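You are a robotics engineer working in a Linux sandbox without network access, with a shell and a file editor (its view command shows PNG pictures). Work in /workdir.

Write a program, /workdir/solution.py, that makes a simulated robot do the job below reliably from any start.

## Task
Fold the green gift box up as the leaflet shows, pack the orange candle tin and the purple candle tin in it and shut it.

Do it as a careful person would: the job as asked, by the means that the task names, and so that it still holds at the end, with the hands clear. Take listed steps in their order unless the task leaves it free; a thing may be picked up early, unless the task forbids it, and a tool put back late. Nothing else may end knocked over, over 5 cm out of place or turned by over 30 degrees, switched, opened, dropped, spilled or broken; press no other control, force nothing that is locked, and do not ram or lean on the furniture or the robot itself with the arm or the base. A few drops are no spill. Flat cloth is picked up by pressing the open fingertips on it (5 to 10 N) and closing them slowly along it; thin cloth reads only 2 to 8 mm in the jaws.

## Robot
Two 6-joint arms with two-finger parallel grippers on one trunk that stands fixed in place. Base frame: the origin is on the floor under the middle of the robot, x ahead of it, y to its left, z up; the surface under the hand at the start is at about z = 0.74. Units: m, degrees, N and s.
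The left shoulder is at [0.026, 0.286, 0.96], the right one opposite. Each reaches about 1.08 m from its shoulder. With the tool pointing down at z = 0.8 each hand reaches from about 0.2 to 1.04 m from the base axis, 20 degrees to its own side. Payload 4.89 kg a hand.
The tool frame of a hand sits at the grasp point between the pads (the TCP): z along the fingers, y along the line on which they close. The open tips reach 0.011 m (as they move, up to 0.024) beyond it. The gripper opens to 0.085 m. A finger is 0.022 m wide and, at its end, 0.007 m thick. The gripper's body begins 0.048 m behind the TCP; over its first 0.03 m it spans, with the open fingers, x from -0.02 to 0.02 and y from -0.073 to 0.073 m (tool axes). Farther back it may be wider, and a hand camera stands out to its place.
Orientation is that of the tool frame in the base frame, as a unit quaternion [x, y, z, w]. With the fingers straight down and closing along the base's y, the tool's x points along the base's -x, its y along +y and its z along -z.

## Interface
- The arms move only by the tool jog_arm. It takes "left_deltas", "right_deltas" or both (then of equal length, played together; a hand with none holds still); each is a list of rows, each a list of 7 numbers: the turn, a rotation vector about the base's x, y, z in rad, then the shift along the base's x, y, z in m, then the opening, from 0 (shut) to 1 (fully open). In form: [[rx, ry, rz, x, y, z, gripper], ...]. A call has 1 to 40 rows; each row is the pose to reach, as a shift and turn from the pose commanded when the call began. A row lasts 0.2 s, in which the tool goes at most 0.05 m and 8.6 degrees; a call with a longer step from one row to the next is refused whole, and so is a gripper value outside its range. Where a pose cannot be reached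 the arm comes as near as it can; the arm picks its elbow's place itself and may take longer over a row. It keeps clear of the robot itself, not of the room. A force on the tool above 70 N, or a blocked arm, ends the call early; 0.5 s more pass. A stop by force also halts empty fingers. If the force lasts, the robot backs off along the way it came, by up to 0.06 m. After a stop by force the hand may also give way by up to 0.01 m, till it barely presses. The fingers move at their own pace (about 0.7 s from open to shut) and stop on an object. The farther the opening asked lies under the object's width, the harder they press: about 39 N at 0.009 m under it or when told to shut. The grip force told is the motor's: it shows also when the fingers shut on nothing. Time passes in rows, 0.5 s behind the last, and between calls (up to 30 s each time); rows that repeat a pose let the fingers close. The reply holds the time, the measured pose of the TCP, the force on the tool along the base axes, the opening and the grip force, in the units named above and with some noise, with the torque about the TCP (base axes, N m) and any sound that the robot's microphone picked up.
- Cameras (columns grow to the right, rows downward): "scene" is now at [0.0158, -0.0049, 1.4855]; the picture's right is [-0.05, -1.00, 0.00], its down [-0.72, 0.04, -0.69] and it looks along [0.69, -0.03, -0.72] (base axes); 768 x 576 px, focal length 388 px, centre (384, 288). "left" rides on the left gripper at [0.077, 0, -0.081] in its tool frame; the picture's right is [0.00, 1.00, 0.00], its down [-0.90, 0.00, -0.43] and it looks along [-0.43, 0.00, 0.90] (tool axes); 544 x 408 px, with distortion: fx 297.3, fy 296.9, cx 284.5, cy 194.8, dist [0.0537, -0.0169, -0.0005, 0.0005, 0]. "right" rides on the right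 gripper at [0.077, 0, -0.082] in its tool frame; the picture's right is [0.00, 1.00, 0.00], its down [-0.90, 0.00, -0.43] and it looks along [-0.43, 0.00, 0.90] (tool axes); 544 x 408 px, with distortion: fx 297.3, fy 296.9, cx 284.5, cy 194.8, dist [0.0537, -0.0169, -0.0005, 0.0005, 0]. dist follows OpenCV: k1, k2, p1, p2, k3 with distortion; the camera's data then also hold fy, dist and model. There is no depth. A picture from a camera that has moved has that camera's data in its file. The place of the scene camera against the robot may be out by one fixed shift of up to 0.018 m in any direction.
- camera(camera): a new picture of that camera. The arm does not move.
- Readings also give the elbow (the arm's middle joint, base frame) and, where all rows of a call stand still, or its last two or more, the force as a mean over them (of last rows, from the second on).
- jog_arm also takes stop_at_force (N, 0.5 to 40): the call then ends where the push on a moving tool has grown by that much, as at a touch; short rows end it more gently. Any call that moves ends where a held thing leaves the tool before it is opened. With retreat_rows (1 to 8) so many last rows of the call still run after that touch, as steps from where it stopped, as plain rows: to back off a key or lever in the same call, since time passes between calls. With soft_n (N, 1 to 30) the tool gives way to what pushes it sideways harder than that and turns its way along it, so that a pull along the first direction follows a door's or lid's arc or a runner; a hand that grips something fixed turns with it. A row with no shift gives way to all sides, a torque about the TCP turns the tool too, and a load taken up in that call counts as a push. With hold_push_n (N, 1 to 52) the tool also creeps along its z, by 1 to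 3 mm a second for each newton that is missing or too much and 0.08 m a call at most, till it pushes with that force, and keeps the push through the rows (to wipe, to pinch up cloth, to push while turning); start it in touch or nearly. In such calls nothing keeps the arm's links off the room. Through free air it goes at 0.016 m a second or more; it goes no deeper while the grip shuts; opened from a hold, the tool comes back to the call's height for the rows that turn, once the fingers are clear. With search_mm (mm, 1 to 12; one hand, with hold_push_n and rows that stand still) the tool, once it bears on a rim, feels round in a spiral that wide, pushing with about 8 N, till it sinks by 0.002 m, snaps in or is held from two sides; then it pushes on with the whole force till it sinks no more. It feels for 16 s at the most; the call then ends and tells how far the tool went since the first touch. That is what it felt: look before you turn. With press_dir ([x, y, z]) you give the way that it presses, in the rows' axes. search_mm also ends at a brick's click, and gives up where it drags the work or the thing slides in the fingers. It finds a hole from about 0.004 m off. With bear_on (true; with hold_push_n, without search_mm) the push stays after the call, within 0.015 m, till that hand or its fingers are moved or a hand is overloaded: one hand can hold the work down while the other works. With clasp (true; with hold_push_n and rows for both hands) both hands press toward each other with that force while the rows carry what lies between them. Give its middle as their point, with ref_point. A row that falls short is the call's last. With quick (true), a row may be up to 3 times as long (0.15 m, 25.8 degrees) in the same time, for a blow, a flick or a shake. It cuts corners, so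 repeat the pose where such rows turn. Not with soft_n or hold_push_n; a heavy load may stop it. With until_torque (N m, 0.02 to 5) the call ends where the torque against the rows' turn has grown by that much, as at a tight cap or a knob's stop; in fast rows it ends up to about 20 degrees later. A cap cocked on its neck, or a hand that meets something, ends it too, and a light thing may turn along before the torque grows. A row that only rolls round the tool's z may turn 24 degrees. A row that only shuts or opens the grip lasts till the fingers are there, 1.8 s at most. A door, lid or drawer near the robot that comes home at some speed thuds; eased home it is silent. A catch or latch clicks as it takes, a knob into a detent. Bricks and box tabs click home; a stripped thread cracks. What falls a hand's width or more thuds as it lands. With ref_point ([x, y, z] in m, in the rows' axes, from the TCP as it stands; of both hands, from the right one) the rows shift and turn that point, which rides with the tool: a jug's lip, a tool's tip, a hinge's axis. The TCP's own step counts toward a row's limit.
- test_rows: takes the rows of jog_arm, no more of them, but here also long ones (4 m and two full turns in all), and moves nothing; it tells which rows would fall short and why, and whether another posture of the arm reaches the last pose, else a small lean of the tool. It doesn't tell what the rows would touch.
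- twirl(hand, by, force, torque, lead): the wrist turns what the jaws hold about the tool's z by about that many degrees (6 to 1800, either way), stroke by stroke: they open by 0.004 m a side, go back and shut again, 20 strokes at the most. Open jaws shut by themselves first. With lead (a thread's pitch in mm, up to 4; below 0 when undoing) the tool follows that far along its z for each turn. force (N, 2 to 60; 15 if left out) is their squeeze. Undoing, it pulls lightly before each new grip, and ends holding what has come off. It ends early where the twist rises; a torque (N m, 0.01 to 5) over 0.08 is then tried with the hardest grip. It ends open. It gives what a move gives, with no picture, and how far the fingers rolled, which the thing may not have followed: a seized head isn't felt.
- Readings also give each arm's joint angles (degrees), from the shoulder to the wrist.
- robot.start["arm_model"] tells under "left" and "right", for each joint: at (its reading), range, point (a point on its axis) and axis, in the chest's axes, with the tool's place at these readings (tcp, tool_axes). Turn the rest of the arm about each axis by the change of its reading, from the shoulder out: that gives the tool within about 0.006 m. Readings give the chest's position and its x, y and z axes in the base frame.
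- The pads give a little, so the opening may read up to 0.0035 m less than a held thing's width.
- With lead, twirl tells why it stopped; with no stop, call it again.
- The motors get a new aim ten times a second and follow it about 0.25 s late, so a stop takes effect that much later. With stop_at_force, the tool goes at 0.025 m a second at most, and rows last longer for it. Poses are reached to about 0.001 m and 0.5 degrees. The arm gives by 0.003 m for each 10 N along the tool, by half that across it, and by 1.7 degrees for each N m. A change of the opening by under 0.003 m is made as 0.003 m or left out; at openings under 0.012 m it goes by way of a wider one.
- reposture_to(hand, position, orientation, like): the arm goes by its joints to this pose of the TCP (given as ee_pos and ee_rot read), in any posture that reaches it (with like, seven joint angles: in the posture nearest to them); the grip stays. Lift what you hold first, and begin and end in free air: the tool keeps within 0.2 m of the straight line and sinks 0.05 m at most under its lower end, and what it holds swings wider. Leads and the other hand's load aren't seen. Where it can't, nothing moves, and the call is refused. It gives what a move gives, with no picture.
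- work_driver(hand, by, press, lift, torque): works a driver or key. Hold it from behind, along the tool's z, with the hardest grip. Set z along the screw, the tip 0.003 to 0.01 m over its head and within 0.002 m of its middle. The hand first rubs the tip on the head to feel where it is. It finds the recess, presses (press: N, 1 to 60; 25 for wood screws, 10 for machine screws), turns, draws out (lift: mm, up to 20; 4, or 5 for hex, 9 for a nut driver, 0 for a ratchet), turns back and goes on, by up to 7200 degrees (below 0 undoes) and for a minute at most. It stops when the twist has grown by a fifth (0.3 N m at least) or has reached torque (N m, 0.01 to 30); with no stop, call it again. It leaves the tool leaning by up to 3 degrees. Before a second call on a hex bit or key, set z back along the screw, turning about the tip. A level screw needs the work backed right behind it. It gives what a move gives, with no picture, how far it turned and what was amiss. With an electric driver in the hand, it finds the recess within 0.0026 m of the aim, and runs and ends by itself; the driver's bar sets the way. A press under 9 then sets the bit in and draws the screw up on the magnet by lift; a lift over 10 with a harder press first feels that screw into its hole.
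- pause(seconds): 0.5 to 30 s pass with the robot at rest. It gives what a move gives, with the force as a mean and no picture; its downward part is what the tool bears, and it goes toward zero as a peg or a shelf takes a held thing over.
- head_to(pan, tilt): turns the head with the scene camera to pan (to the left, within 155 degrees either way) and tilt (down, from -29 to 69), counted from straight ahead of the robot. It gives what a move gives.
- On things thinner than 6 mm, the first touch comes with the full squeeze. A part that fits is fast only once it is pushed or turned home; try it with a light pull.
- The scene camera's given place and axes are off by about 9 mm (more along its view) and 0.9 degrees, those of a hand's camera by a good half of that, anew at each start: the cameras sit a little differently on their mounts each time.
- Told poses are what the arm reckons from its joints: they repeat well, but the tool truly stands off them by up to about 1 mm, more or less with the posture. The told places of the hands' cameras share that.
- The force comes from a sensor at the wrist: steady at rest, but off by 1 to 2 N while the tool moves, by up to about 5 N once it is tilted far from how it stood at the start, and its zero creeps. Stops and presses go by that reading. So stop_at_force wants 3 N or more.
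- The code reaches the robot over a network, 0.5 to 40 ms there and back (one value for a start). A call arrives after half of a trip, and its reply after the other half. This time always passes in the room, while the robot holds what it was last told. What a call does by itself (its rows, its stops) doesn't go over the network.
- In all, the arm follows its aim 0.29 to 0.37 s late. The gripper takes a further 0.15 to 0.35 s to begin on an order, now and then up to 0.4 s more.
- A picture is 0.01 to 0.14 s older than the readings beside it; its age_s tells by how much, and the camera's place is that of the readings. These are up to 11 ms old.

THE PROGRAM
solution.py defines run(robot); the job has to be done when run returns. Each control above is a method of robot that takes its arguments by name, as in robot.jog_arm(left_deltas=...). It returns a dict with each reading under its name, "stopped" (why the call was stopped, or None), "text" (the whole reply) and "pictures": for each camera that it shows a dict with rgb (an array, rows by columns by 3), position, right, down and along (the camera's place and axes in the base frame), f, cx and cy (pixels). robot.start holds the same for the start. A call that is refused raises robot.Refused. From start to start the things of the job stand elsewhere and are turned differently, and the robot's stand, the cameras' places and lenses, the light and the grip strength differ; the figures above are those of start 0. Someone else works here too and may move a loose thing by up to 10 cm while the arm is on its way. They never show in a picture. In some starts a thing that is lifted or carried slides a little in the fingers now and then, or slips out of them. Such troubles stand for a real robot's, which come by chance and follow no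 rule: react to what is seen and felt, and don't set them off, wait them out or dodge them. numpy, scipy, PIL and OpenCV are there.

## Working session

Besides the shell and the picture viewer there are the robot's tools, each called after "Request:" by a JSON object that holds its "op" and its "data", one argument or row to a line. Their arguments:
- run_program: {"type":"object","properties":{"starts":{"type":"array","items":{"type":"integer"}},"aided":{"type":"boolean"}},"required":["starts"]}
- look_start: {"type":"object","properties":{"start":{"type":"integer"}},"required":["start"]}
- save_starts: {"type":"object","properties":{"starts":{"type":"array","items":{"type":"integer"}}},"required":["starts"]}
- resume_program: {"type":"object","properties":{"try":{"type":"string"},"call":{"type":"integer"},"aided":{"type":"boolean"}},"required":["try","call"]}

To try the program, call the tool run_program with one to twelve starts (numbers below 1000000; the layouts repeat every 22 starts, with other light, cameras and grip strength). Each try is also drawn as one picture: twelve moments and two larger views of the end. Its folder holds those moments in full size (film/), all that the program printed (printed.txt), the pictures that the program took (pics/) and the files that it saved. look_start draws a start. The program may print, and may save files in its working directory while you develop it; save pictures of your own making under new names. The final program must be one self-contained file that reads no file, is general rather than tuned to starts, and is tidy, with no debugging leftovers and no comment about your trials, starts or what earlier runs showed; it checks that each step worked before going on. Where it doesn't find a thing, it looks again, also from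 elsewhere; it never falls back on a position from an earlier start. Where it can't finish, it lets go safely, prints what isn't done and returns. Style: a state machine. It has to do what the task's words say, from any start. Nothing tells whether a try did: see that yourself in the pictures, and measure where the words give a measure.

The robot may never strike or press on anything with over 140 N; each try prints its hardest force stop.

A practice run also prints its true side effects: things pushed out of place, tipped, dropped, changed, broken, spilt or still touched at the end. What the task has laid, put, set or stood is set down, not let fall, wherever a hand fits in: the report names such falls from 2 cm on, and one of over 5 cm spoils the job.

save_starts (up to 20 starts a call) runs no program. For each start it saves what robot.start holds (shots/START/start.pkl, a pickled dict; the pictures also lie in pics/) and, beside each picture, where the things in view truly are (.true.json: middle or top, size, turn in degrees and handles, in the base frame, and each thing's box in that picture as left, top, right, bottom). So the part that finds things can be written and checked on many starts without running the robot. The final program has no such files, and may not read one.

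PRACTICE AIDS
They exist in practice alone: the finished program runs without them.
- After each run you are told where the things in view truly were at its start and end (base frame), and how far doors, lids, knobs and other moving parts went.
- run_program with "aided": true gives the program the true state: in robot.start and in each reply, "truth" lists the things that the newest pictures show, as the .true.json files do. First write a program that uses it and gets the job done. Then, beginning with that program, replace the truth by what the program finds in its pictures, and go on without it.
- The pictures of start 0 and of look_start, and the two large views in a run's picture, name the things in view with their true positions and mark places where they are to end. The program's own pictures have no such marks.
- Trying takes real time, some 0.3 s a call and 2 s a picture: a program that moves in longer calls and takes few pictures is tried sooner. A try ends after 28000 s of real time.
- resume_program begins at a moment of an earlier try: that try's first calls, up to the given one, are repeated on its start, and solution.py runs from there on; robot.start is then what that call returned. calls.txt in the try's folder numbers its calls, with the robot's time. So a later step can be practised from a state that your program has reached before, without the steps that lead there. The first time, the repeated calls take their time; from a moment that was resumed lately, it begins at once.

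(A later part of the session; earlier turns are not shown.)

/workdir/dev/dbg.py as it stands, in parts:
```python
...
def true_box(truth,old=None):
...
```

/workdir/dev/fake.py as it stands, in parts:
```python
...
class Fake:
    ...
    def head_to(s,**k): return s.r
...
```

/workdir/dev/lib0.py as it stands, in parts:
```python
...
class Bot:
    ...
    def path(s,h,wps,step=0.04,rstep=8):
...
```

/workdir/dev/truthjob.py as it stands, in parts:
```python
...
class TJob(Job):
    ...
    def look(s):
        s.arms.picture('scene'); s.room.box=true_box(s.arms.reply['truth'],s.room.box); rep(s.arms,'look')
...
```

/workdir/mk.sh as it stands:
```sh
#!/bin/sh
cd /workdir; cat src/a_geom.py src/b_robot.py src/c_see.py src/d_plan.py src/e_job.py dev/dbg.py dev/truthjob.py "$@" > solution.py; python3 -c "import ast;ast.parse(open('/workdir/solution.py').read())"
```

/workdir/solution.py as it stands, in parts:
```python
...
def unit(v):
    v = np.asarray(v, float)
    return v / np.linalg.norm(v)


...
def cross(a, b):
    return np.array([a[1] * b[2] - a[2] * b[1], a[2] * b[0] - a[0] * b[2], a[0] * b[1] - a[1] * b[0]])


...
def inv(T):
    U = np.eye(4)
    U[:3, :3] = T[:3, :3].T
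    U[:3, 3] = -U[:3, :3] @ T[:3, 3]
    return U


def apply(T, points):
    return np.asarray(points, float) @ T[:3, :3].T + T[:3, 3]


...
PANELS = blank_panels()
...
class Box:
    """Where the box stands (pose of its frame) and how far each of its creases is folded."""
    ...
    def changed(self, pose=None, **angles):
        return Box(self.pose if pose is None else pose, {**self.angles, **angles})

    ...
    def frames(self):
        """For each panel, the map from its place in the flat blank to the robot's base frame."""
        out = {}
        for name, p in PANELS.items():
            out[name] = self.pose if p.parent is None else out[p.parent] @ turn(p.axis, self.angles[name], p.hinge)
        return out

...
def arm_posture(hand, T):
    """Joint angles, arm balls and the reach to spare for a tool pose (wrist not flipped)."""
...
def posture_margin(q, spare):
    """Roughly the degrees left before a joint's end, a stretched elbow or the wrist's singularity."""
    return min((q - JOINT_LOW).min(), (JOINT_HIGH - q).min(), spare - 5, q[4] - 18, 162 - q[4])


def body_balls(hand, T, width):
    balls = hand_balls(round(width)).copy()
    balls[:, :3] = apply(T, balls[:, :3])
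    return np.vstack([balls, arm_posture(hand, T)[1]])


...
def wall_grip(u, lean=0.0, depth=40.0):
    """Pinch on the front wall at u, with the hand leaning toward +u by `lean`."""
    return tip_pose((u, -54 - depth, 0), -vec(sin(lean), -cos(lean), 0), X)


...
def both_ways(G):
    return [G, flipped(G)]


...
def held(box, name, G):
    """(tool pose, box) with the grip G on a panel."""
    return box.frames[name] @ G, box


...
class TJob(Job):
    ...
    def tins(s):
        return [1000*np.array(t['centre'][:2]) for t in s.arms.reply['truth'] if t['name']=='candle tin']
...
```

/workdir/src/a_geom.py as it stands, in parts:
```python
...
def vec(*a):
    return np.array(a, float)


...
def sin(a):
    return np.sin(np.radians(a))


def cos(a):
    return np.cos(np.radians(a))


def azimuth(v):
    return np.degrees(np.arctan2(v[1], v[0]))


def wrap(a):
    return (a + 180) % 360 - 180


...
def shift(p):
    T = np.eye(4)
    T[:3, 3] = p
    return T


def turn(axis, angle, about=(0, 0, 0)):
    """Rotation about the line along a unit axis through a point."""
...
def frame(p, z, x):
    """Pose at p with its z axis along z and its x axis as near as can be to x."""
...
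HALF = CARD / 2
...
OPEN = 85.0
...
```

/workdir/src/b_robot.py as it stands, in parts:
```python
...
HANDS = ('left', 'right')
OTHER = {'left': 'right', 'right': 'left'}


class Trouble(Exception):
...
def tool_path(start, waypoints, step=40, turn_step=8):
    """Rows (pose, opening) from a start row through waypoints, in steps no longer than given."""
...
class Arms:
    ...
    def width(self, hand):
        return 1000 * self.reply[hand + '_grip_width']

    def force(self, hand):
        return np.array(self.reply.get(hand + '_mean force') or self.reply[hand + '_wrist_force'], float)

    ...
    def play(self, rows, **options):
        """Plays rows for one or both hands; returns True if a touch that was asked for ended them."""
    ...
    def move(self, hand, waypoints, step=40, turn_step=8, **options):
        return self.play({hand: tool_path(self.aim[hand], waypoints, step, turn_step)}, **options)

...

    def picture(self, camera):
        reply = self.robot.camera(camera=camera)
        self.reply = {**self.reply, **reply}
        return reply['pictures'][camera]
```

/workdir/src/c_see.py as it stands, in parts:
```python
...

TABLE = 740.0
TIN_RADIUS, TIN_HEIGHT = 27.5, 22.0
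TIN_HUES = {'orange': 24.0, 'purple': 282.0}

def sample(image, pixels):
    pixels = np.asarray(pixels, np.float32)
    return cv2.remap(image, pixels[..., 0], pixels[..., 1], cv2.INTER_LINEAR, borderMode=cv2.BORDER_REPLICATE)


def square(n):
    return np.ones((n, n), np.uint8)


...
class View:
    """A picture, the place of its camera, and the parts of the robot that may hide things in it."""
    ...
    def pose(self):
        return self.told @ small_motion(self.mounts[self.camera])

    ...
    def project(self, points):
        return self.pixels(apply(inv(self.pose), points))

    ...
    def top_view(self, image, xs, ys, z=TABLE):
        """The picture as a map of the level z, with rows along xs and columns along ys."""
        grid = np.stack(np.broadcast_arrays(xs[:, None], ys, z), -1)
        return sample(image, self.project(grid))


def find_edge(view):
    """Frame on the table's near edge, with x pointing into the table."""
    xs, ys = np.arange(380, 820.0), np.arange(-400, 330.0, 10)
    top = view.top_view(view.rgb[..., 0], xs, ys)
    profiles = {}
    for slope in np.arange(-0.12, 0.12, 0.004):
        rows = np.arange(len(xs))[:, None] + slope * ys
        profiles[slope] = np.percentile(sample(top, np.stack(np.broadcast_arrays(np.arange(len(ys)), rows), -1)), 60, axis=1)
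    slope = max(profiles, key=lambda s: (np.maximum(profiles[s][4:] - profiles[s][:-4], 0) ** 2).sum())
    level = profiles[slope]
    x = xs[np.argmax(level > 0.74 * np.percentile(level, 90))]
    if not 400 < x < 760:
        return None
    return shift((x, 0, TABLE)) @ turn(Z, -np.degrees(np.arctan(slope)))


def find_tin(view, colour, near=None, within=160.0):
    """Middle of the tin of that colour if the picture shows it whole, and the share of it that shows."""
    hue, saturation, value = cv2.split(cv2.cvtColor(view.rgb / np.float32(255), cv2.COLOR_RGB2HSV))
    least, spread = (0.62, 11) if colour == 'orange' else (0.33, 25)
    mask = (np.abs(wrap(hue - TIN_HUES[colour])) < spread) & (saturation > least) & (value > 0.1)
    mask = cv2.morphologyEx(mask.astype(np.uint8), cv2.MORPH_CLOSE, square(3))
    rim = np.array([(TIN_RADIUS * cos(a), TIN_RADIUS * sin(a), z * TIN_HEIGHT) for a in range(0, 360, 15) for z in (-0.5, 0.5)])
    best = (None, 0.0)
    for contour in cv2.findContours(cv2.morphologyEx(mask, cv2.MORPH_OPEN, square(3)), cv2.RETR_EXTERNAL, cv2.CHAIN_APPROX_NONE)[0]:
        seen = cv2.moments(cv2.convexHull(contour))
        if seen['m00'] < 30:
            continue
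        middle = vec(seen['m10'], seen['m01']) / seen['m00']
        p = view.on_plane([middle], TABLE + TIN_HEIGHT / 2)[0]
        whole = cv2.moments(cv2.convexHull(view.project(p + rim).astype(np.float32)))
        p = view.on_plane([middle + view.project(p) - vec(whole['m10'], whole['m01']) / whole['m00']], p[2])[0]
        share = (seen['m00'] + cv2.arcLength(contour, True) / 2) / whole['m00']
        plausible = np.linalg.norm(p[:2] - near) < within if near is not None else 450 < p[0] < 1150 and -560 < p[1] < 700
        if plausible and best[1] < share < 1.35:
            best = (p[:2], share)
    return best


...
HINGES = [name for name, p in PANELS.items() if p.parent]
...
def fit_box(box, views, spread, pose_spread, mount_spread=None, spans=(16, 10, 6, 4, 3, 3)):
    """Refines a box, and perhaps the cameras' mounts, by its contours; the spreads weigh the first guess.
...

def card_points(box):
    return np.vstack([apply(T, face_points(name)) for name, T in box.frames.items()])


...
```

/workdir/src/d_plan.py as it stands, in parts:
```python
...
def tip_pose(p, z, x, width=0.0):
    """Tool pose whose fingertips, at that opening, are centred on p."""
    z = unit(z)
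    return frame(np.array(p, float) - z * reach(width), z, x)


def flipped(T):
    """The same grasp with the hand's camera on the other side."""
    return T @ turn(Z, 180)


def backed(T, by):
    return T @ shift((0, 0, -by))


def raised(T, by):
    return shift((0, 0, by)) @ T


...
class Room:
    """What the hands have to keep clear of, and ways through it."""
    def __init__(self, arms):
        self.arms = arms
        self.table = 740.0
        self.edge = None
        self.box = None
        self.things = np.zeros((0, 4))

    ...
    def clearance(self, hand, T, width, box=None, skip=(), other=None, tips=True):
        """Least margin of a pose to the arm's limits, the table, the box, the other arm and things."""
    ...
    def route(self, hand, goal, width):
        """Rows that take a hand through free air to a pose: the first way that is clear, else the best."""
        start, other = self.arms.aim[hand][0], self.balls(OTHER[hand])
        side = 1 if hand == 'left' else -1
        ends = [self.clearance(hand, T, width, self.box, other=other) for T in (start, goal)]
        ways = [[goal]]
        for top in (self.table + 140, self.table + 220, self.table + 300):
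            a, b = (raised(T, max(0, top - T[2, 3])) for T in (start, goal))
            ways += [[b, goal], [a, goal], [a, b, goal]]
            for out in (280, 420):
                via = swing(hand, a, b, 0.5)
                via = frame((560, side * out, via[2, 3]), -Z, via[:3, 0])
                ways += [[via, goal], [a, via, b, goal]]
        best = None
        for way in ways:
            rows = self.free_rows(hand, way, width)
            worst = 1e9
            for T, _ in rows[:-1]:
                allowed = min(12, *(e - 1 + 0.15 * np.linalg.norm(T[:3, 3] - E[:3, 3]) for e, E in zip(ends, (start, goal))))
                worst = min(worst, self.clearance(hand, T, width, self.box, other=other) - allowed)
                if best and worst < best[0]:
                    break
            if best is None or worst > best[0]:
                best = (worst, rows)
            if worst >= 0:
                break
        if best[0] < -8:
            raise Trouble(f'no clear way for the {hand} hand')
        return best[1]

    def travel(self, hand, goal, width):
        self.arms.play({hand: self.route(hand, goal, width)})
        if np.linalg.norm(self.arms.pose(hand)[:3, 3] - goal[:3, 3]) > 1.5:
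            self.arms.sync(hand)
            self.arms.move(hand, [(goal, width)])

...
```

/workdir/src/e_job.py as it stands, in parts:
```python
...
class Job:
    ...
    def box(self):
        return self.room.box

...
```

View /workdir/runs/049_start2/film.png

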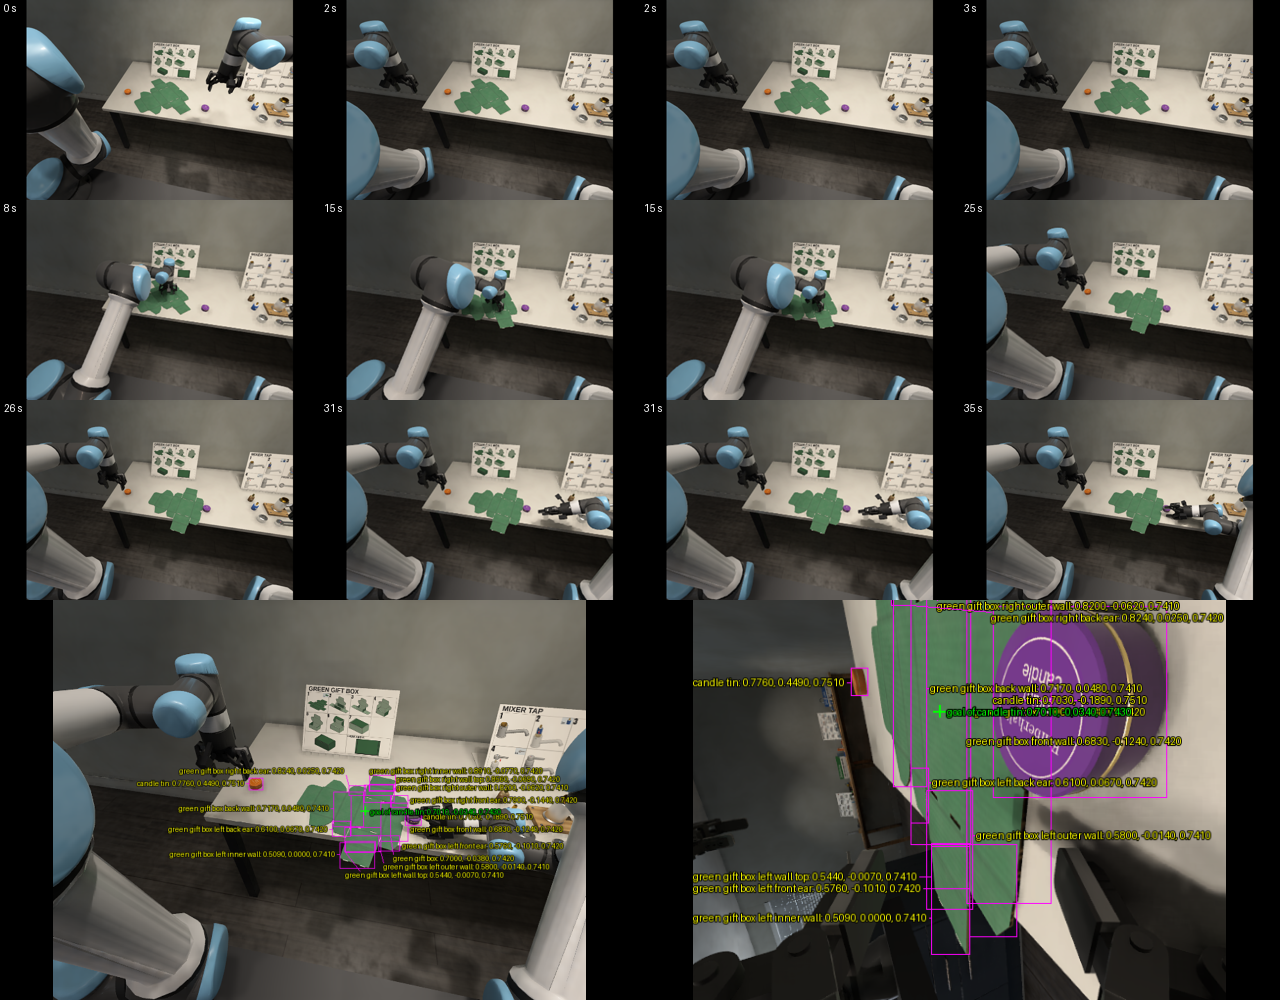

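```bash
cd /workdir; cat > dev/e31.py <<'E'
ONLY=('front','back','lid')
def run(robot):
    J=TJob(robot,575); A=J.arms; room=J.room; A.robot=robot
    A.play({h:tool_path(A.aim[h],[(frame((430,s*480,1060),-Z,-X),OPEN)]) for h,s in(('left',1),('right',-1))})
    J.look()
    def stroke(h,G,w,N,d,dy,step,ts,tag):
        B0=J.box.pose; room.travel(h,raised(B0@G,12),w)
        A.move(h,[(raised(B0@G,-5),w)],step=3,stop_at_force=4); T=A.aim[h][0]
        A.move(h,[(shift(d)@turn(Z,dy,T[:3,3])@T,w)],step=step,turn_step=ts,hold_push_n=N); f=A.force(h); tq=A.reply[h+'_ft_torque']
        A.move(h,[(raised(A.aim[h][0],20),w)]); A.picture('scene'); room.box=true_box(A.reply['truth'],room.box); B=J.box.pose
        print(tag,'N',N,'asked',d,dy,'got',(B@G-B0@G)[:2,3],'%.0f'%wrap(azimuth(B[:3,0])-azimuth(B0[:3,0])),f,tq)
    G=tip_pose((0,10,HALF),-Z,-Y,OPEN)
    stroke('right',G,OPEN,3,(-50,0,0),0,10,5,'base')
    stroke('right',G,OPEN,20,(50,0,0),0,10,5,'base')
    stroke('right',G,OPEN,20,(-50,0,0),0,3,5,'slow')
    stroke('right',G,OPEN,20,(0,0,0),25,10,3,'base')
    stroke('right',G,OPEN,3,(0,0,0),-25,10,3,'base')
    G=tip_pose((0,10,HALF+2),vec(0,sin(20),-cos(20)),-Y,OPEN)
    stroke('right',G,OPEN,10,(40,0,0),0,10,5,'lean')
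    G=tip_pose((0,10,HALF+1),vec(0,sin(30),-cos(30)),X,0)
    stroke('right',G,0,10,(-40,0,0),0,10,5,'back of finger')
    G=tip_pose((158.7,0,HALF),-Z,X,OPEN)
    stroke('right',G,OPEN,10,(0,0,0),15,10,3,'top strip')
    stroke('right',G,OPEN,10,(-40,0,0),-15,10,3,'top strip')
E
./mk.sh dev/e31.py
```

```text
(no output)
```

Request:
{"op": "run_program", "data": {
  "starts": [10],
  "aided": true
}}

```text
start 10: the program ran to its end; ended at 68 s after 55 calls; force stops 0; side effects: none; picture: runs/050_start10/film.png
truly, at the start (base frame, m): green gift box middle [0.75, -0.037, 0.741], turned -88.0 degrees; candle tin middle [0.921, 0.158, 0.751], turned 178.0 degrees; green gift box inside top [0.754, -0.037, 0.743], turned -88.0 degrees; candle tin middle [0.765, -0.329, 0.751], turned -92.0 degrees; green gift box left inner wall middle [0.744, 0.158, 0.741], turned to 0.0 degrees (shut 90.0, open 0.0); green gift box left front ear middle [0.661, 0.069, 0.741], turned to -0.0 degrees (shut 90.0, open 0.0); green gift box left wall top middle [0.745, 0.121, 0.741], turned to 0.0 degrees (shut 90.0, open 0.0); green gift box left outer wall middle [0.746, 0.085, 0.741], turned to -0.0 degrees (shut 90.0, open 0.0); dome nut middle [0.675, -0.655, 0.758], turned -90.0 degrees; green gift box left back ear middle [0.833, 0.074, 0.741], turned to 0.0 degrees (shut 90.0, open 0.0); green gift box front wall middle [0.663, -0.04, 0.741], turned to 0.0 degrees (shut 90.0, open 0.0); green gift box back wall middle [0.838, -0.035, 0.741], turned to -0.0 degrees (shut 90.0, open 0.0); green gift box left lid wing middle [0.92, 0.07, 0.741], turned to 0.0 degrees (shut 90.0, open 0.0); new cartridge middle [0.773, -0.635, 0.774], turned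 -90.0 degrees
truly, at the end (base frame, m): green gift box middle [0.705, -0.038, 0.742], turned -93.0 degrees; candle tin middle [0.921, 0.158, 0.751], turned 178.0 degrees; green gift box inside top [0.709, -0.038, 0.743], turned -93.0 degrees; candle tin middle [0.765, -0.329, 0.751], turned -92.0 degrees; green gift box right wall top middle [0.696, -0.196, 0.742], turned to 0.0 degrees (shut 90.0, open 0.0); green gift box right inner wall middle [0.694, -0.232, 0.742], turned to -0.0 degrees (shut 90.0, open 0.0); green gift box right outer wall middle [0.698, -0.16, 0.742], turned to -0.0 degrees (shut 90.0, open 0.0); green gift box right front ear middle [0.613, -0.142, 0.742], turned to 0.0 degrees (shut 90.0, open 0.0); green gift box right back ear middle [0.784, -0.151, 0.742], turned to 0.1 degrees (shut 90.0, open 0.0); green gift box front wall middle [0.617, -0.033, 0.742], turned to 0.0 degrees (shut 90.0, open 0.0); green gift box back wall middle [0.792, -0.043, 0.742], turned to -0.0 degrees (shut 90.0, open 0.0); green gift box right lid wing middle [0.872, -0.149, 0.742], turned to 0.0 degrees (shut 90.0, open 0.0); green gift box lid middle [0.878, -0.047, 0.742], turned to 0.0 degrees (shut 90.0, open 0.0); green gift box left front ear middle [0.625, 0.076, 0.742], turned to 0.1 degrees (shut 90.0, open 0.0); green gift box left outer wall middle [0.711, 0.084, 0.742], turned to -0.0 degrees (shut 90.0, open 0.0); green gift box left back ear middle [0.797, 0.066, 0.742], turned to 0.1 degrees (shut 90.0, open 0.0)
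truly, parts that move: green gift box left inner wall turns from 90 (shut) to 0 (open) degrees: 0 at the start, 0 to 0 on the way, 0 at the end; green gift box left front ear turns from 90 (shut) to 0 (open) degrees: -0 at the start, -0 to 0.1 on the way, 0.1 at the end; green gift box left wall top turns from 90 (shut) to 0 (open) degrees: 0 at the start, 0 to 0 on the way, 0 at the end; green gift box left outer wall turns from 90 (shut) to 0 (open) degrees: -0 at the start, -0 to 0.1 on the way, -0 at the end; green gift box left back ear turns from 90 (shut) to 0 (open) degrees: 0 at the start, 0 to 0.1 on the way, 0.1 at the end; green gift box front wall turns from 90 (shut) to 0 (open) degrees: 0 at the start, 0 to 0.1 on the way, 0 at the end; green gift box back wall turns from 90 (shut) to 0 (open) degrees: -0 at the start, -0 to -0 on the way, -0 at the end; green gift box left lid wing turns from 90 (shut) to 0 (open) degrees: 0 at the start, 0 to 0 on the way, 0 at the end
look |  @750,-37,741 y-88 t0 
base N 3 asked (-50, 0, 0) 0 got [-22.   -1.2] -2 [ 1.  -0.4  2.9] [-0.04, -0.02, 0.0]
base N 20 asked (50, 0, 0) 0 got [47.   1.3] 0 [-7.9 -1.4 15.8] [0.35, -0.15, 0.08]
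slow N 20 asked (-50, 0, 0) 0 got [-48.   -0.2] 0 [ 6.4 -1.9 17.9] [0.01, 0.06, 0.04]
base N 20 asked (0, 0, 0) 25 got [-0.  -0.1] 0 [-0.6  0.1 17.6] [0.0, -0.13, -0.41]
base N 3 asked (0, 0, 0) -25 got [0.  0.9] -1 [ 0.3 -0.8  3.1] [0.11, 0.02, 0.09]
lean N 10 asked (40, 0, 0) 0 got [30.2  0.6] -1 [-1.8  0.5  1.8] [-0.03, -0.11, 0.01]
back of finger N 10 asked (-40, 0, 0) 0 got [-30.    0.3] -0 [ 8.6  0.9 19.3] [-0.18, -0.27, -0.07]
top strip N 10 asked (0, 0, 0) 15 got [ 0.8 -0.9] 8 [-0.4  0.9 10.6] [-0.09, 0.0, -0.24]
top strip N 10 asked (-40, 0, 0) -15 got [-28.8  -1.9] -10 [ 3.7 -0.4  9.3] [0.03, -0.29, 0.05]
```

```bash
cd /workdir; cp -r src dev/src_v1; ls runs/049_start2/pics; cat runs/049_start2/pics/*2_scene.json | head -30; python3 - <<'E'
import re
s=open('src/c_see.py').read()
a=s.index('def find_edge(view):'); b=s.index('def find_tin(')
s=s[:a]+'''def find_edge(view):
    """Frame on the table's near edge, with x pointing into the table."""
    xs, ys = np.arange(380, 820.0), np.arange(-450, 350.0, 5)
    top = view.top_view(view.rgb[..., 0], xs, ys)
    bright = cv2.erode((top > 0.74 * np.percentile(top, 90)).astype(np.uint8), np.ones((12, 1), np.uint8), anchor=(0, 0))
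    first = xs[bright.argmax(0)]
    lines = [(x, slope) for slope in np.arange(-0.2, 0.2, 0.005) for x in np.arange(450, 750.0, 2)]
    on_line = max((np.abs(first - x - slope * ys) < 3 for x, slope in lines), key=np.sum)
    if on_line.sum() < 30:
        return None
    slope, x = np.polyfit(ys[on_line], first[on_line], 1)
    return shift((x, 0, TABLE)) @ turn(Z, -np.degrees(np.arctan(slope)))


class TableMap:
    """How far each place on the table lies from anything but the table, the box and the tins."""

    CELL = 5
    XS, YS = np.arange(300, 1300.0, CELL), np.arange(-800, 800.0, CELL)

    def __init__(self, view, edge, box, tins):
        top = view.top_view(view.rgb, self.XS, self.YS)
        grid = np.stack(np.broadcast_arrays(self.XS[:, None], self.YS, TABLE), -1)
        free = (top.min(2) > 0.5 * np.percentile(top.min(2), 90)) & (top.min(2) > 0.75 * top.max(2))
        free |= apply(inv(edge), grid)[..., 0] < 15
        free |= view.top_view(cv2.dilate(silhouette(box, view), square(7)), self.XS, self.YS) > 0
        for tin in tins:
            behind = tin + 12 * unit(tin - view.pose[:2, 3])
            free |= np.linalg.norm(grid[..., :2] - behind, axis=2) < TIN_RADIUS + 25
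        self.distances = self.CELL * cv2.distanceTransform(free.astype(np.uint8), cv2.DIST_L2, 5)

    def room(self, points):
        points = np.atleast_2d(points)
        return sample(self.distances, (points[None, :, 1::-1] - (self.YS[0], self.XS[0])) / self.CELL)[0]


'''+s[b:]
s=s.replace('''def card_points(box):''','''def silhouette(box, view):
    mask = np.zeros(view.rgb.shape[:2], np.uint8)
    for name, T in box.frames.items():
        cv2.fillPoly(mask, [np.round(8 * view.project(apply(T, PANELS[name].corners))).astype(np.int32)], 1, shift=3)
    return mask


def card_points(box):''')
s+='''

class Eyes:
    """Takes pictures, and keeps what has been learnt about how the cameras sit on their mounts."""

    def __init__(self, arms):
        self.arms = arms
        self.mounts = {camera: np.zeros(6) for camera in CAMERAS}

    def view(self, camera):
        picture = self.arms.picture(camera)
        balls = np.vstack([body_balls(h, self.arms.pose(h), min(OPEN, self.arms.width(h))) for h in HANDS])
        apart = np.linalg.norm(balls[:, :3] - 1000 * np.array(picture['position']), axis=1) > 1.15 * balls[:, 3] + 25
        return View(camera, picture, balls[apart], self.mounts)

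    def calibrate(self, box, views):
        """Fits the mounts of all cameras to views of the flat blank; returns it and the share of outline found."""
        spreads = {camera: np.repeat((15, 1.0) if camera == 'scene' else (5, 0.5), 3) for camera in CAMERAS}
        box, found, _ = fit_box(box, views, dict.fromkeys(HINGES, 0.1), vec(30, 30, 0.1, 0.03, 0.03, 10), spreads,
                                (24, 16, 10, 6, 4, 3, 3, 3))
        return box, found
'''
s=s.replace("TABLE = 740.0\n","TABLE = 740.0\nCAMERAS = ('scene',) + HANDS\n")
open('src/c_see.py','w').write(s)

s=open('src/d_plan.py').read()
s=s.replace("self.table = 740.0\n        ","").replace("self.table","TABLE")
s=s.replace('''def flipped(T):''','''def watch_pose(eye, target, roll=0.0):
    """Tool pose that aims the hand's camera from a place at a point."""
    along = unit(np.subtract(target, eye))
    right = cross(along * (1, 1, 0), along)
    return frame(eye, along, right) @ turn(Z, roll) @ inv(frame((77, 0, -81), (-0.43, 0, 0.9), Y))


def flipped(T):''')
s=s.replace('''        self.arms.play({hand: self.route(hand, goal, width)})
''','''        self.arms.play({hand: self.route(hand, goal, width) + [(goal, width)]})
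''')
s=s.replace('''        return frame((520, 380 if hand == 'left' else -380, TABLE + 280), -Z, -X)
''','''        """Out of the way, with the camera on the box."""
        return watch_pose((520, 430 * OUTWARD[hand], TABLE + 390), self.box.pose[:3, 3] + 50 * Z + 40 * self.box.pose[:3, 1])
''')
s=s.replace("        side = 1 if hand == 'left' else -1\n","").replace("(560, side * out,","(560, OUTWARD[hand] * out,")
open('src/d_plan.py','w').write(s)
s=open('src/b_robot.py').read()
s=s.replace("OTHER = {'left': 'right', 'right': 'left'}\n","OTHER = {'left': 'right', 'right': 'left'}\nOUTWARD = {'left': 1, 'right': -1}\n")
s=s.replace('''    def picture(self, camera):''','''    def turn_head(self, pan, tilt):
        self.reply = self.robot.head_to(pan=pan, tilt=tilt)

    def picture(self, camera):''')
open('src/b_robot.py','w').write(s)
E
cat > dev/t6.py <<'E'
import sys; sys.path.insert(0,'/workdir')
from solution import *
pm=lambda h,T:(np.round(arm_posture(h,T)[0]).astype(int),int(posture_margin(*arm_posture(h,T)[::2])))
for c in((680,0,790),(850,170,741),(850,-140,741),(720,170,741)):
  for h in HANDS:
    s=OUTWARD[h]; T=watch_pose((520,430*s,1130),c); print(h,c,T[:3,3],T[:3,2],pm(h,T))
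    for roll in(-180,-135,-90,-45,0,45,90,135):
        e=vec(*c)+(-60,60*s,0); e[2]=TABLE+400; T=watch_pose(e,c,roll); print('   ',roll,T[:3,3],pm(h,T))
    break
class A: pass
room=Room(A())
for xe in(575,625):
  room.edge=shift((xe,0,740)); box=Box(shift((xe+62,0,741.45))@turn(Z,-90))
  for u in(-30,0,30):
    for lean in(-15,0,15,30):
      print(xe,u,lean,[[int(room.clearance('right',T,w,None,tips=True)) for T,w in [(backed(held(box.changed(front=25),'front',G)[0],70),70),(held(box.changed(front=25),'front',G)[0],70)]+[(held(box.changed(front=a),'front',G)[0],3) for a in(25,60,100,120,142)]] for G in both_ways(wall_grip(u,lean,42))])
E
./mk.sh; python3 dev/t6.py
```

```text
000_left.json
000_left.png
000_right.json
000_right.png
000_scene.json
000_scene.png
002_scene.json
002_scene.png
003_scene.json
003_scene.png
015_scene.json
015_scene.png
{"position": [0.0151, 0.0179, 1.4867], "right": [0.1746, -0.9846, 0.0], "down": [-0.7004, -0.1242, -0.7029], "along": [0.6921, 0.1227, -0.7113], "f": 380.2, "cx": 384.0, "cy": 288.0, "age_s": 0.029}left (680, 0, 790) [ 557.   330.7 1094.5] [ 0.2 -0.4 -0.9] (array([-19,  -6, 107, 102,  62, -89]), 44)
    -180 [ 614.    66.  1028.6] (array([ 14,  11, 112, 159,  71, 155]), 20)
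    -135 [ 638.2   76.4 1031. ] (array([  7,  16, 100, 131,  56, 100]), 38)
    -90 [ 662.1   66.7 1036.7] (array([10, 26, 76, 97, 62, 50]), 43)
    -45 [ 671.8   42.8 1042.5] (array([16, 37, 53, 78, 77, 13]), 51)
    0 [ 661.5   18.5 1044.9] (array([ 24,  40,  49,  77,  94, -20]), 46)
    45 [ 637.2    8.2 1042.5] (array([ 31,  31,  66,  97, 108, -57]), 53)
    90 [ 613.3   17.9 1036.7] (array([  32,   21,   91,  130,  112, -103]), 50)
    135 [ 603.6   41.8 1031. ] (array([  26,   13,  108,  158,   97, -154]), 20)
left (850, 170, 741) [ 599.7  367.2 1083.1] [ 0.3 -0.2 -0.9] (array([-17,  -4, 108, 117,  72, -53]), 54)
    -180 [ 781.7  238.3 1028.9] (array([ -5,  23,  93, 143,  62, 136]), 38)
    -135 [ 806.   248.5 1031. ] (array([ -8,  32,  73, 108,  55,  81]), 37)
    -90 [ 830.1  238.8 1036. ] (array([-4, 48, 38, 73, 65, 35]), 36)
    -45 [ 839.8  214.7 1041.1] (array([ 3, 66,  0, 49, 81, -1]), -22)
    0 [ 829.5  190.5 1043.2] (array([  9,  66,   0,  55,  98, -35]), -5)
    45 [ 805.3  180.2 1041.1] (array([ 14,  40,  53,  97, 109, -75]), 50)
    90 [ 781.2  189.9 1036. ] (array([  12,   28,   81,  133,  105, -123]), 51)
    135 [ 771.5  214.  1031. ] (array([   4,   22,   96,  152,   85, -172]), 2)
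left (850, -140, 741) [ 574.7  335.6 1105.7] [ 0.3 -0.5 -0.8] (array([-22,  -7, 110, 108,  57, -80]), 38)
    -180 [ 781.7  -71.7 1028.9] (array([ 22,  39,  71, 144,  76, 161]), 14)
    -135 [ 806.   -61.5 1031. ] (array([ 16,  45,  54, 118,  60, 109]), 41)
    -90 [ 830.1  -71.2 1036. ] (array([17, 70,  0, 67, 62, 58]), -29)
    -45 [ 839.8  -95.3 1041.1] (array([22, 69,  0, 56, 76, 18]), -120)
    0 [ 829.5 -119.5 1043.2] (array([ 28,  69,   0,  56,  94, -17]), -140)
    45 [ 805.3 -129.8 1041.1] (array([ 33,  69,   0,  67, 109, -55]), -80)
    90 [ 781.2 -120.1 1036. ] (array([  34,   55,   32,  104,  113, -101]), 27)
    135 [ 771.5  -96.  1031. ] (array([  30,   41,   64,  139,  100, -151]), 23)
left (720, 170, 741) [ 577.9  354.8 1071. ] [ 0.2 -0.2 -1. ] (array([-14,  -3, 106, 109,  77, -66]), 58)
    -180 [ 651.7  238.3 1028.9] (array([ -7,   7, 115, 147,  61, 135]), 40)
    -135 [ 676.   248.5 1031. ] (array([-10,  15,  97, 114,  55,  79]), 37)
    -90 [ 700.1  238.8 1036. ] (array([-5, 26, 74, 87, 65, 34]), 47)
    -45 [ 709.8  214.7 1041.1] (array([ 3, 35, 57, 75, 81,  0]), 54)
    0 [ 699.5  190.5 1043.2] (array([ 11,  33,  60,  82,  98, -33]), 58)
    45 [ 675.3  180.2 1041.1] (array([ 16,  23,  80, 106, 109, -72]), 53)
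    90 [ 651.2  189.9 1036. ] (array([  15,   13,  102,  138,  106, -120]), 54)
    135 [ 641.5  214.  1031. ] (array([   5,    6,  116,  157,   86, -171]), 3)
575 -30 -15 [[11, 14, 14, 37, 39, 32, -38], [11, 14, 14, 37, 39, 32, -38]]
575 -30 0 [[26, 31, 31, 39, 41, 34, -2], [26, 31, 31, 39, 41, 34, -2]]
575 -30 15 [[28, 32, 32, 37, 39, 32, 20], [28, 32, 32, 37, 39, 32, 20]]
575 -30 30 [[14, 22, 22, 35, 37, 31, 19], [14, 22, 22, 35, 37, 31, 19]]
575 0 -15 [[12, 16, 16, 37, 39, 32, -21], [12, 16, 16, 37, 39, 32, -21]]
575 0 0 [[28, 33, 33, 39, 41, 34, 11], [28, 33, 33, 39, 41, 34, 11]]
575 0 15 [[23, 28, 28, 37, 39, 32, 20], [23, 28, 28, 37, 39, 32, 20]]
575 0 30 [[9, 18, 18, 35, 37, 31, 19], [9, 18, 18, 35, 37, 31, 19]]
575 30 -15 [[13, 17, 17, 37, 39, 32, -5], [13, 17, 17, 37, 39, 32, -5]]
575 30 0 [[30, 35, 35, 39, 41, 34, 21], [30, 35, 35, 39, 41, 34, 21]]
575 30 15 [[18, 24, 24, 37, 39, 32, 20], [18, 24, 24, 37, 39, 32, 20]]
575 30 30 [[5, 15, 15, 35, 37, 31, 19], [5, 15, 15, 35, 37, 31, 19]]
625 -30 -15 [[13, 17, 17, 37, 39, 10, -80], [13, 17, 17, 37, 39, 10, -80]]
625 -30 0 [[30, 34, 34, 39, 41, 34, -46], [30, 34, 34, 39, 41, 34, -46]]
625 -30 15 [[31, 36, 33, 37, 39, 32, -5], [31, 36, 33, 37, 39, 32, -5]]
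625 -30 30 [[19, 27, 27, 35, 37, 31, 19], [19, 27, 27, 35, 37, 31, 19]]
625 0 -15 [[14, 18, 18, 37, 39, 28, -64], [14, 18, 18, 37, 39, 28, -64]]
625 0 0 [[32, 36, 35, 39, 41, 34, -33], [32, 36, 35, 39, 41, 34, -33]]
625 0 15 [[27, 32, 32, 37, 39, 32, 6], [27, 32, 32, 37, 39, 32, 6]]
625 0 30 [[16, 24, 24, 35, 37, 31, 19], [16, 24, 24, 35, 37, 31, 19]]
625 30 -15 [[16, 20, 20, 37, 39, 32, -49], [16, 20, 20, 37, 39, 32, -49]]
625 30 0 [[34, 38, 35, 39, 41, 34, -20], [34, 38, 35, 39, 41, 34, -20]]
625 30 15 [[23, 28, 28, 37, 39, 32, 17], [23, 28, 28, 37, 39, 32, 17]]
625 30 30 [[13, 21, 21, 35, 37, 31, 19], [13, 21, 21, 35, 37, 31, 19]]
```

```bash
cd /workdir; wc -l src/*.py; grep -n "^class \|^def " src/c_see.py src/d_plan.py; grep -n "room.table\|self.table" src/*.py | head
```

```text
  264 src/a_geom.py
  111 src/b_robot.py
  325 src/c_see.py
  133 src/d_plan.py
  353 src/e_job.py
 1186 total
src/c_see.py:11:def sample(image, pixels):
src/c_see.py:16:def square(n):
src/c_see.py:20:def small_motion(d):
src/c_see.py:27:class View:
src/c_see.py:95:def find_edge(view):
src/c_see.py:109:class TableMap:
src/c_see.py:131:def find_tin(view, colour, near=None, within=160.0):
src/c_see.py:159:def hangs_on(name, hinge):
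src/c_see.py:164:def outline_points(name):
src/c_see.py:176:def first_hit(box, eye, points):
src/c_see.py:191:def contour(box, view):
src/c_see.py:214:def edge_offsets(view, points, across, span):
src/c_see.py:226:def fit_box(box, views, spread, pose_spread, mount_spread=None, spans=(16, 10, 6, 4, 3, 3)):
src/c_see.py:273:def face_points(name):
src/c_see.py:281:def silhouette(box, view):
src/c_see.py:288:def card_points(box):
src/c_see.py:292:def find_blank(view):
src/c_see.py:307:class Eyes:
src/d_plan.py:5:def tip_pose(p, z, x, width=0.0):
src/d_plan.py:11:def watch_pose(eye, target, roll=0.0):
src/d_plan.py:18:def flipped(T):
src/d_plan.py:23:def backed(T, by):
src/d_plan.py:27:def raised(T, by):
src/d_plan.py:31:def swing(hand, A, B, t):
src/d_plan.py:39:class Room:
src/d_plan.py:128:def best_of(options, score, least=0.0, what='a step'):
src/e_job.py:64:        return shift((*apply(edge, (inside, y, 0))[:2], self.room.table + HALF)) @ turn(Z, azimuth(edge[:3, 0]) + yaw)
src/e_job.py:296:        T = tip_pose((*tin, room.table + 10), down[:3, 2], down[:3, 0], 55)
```

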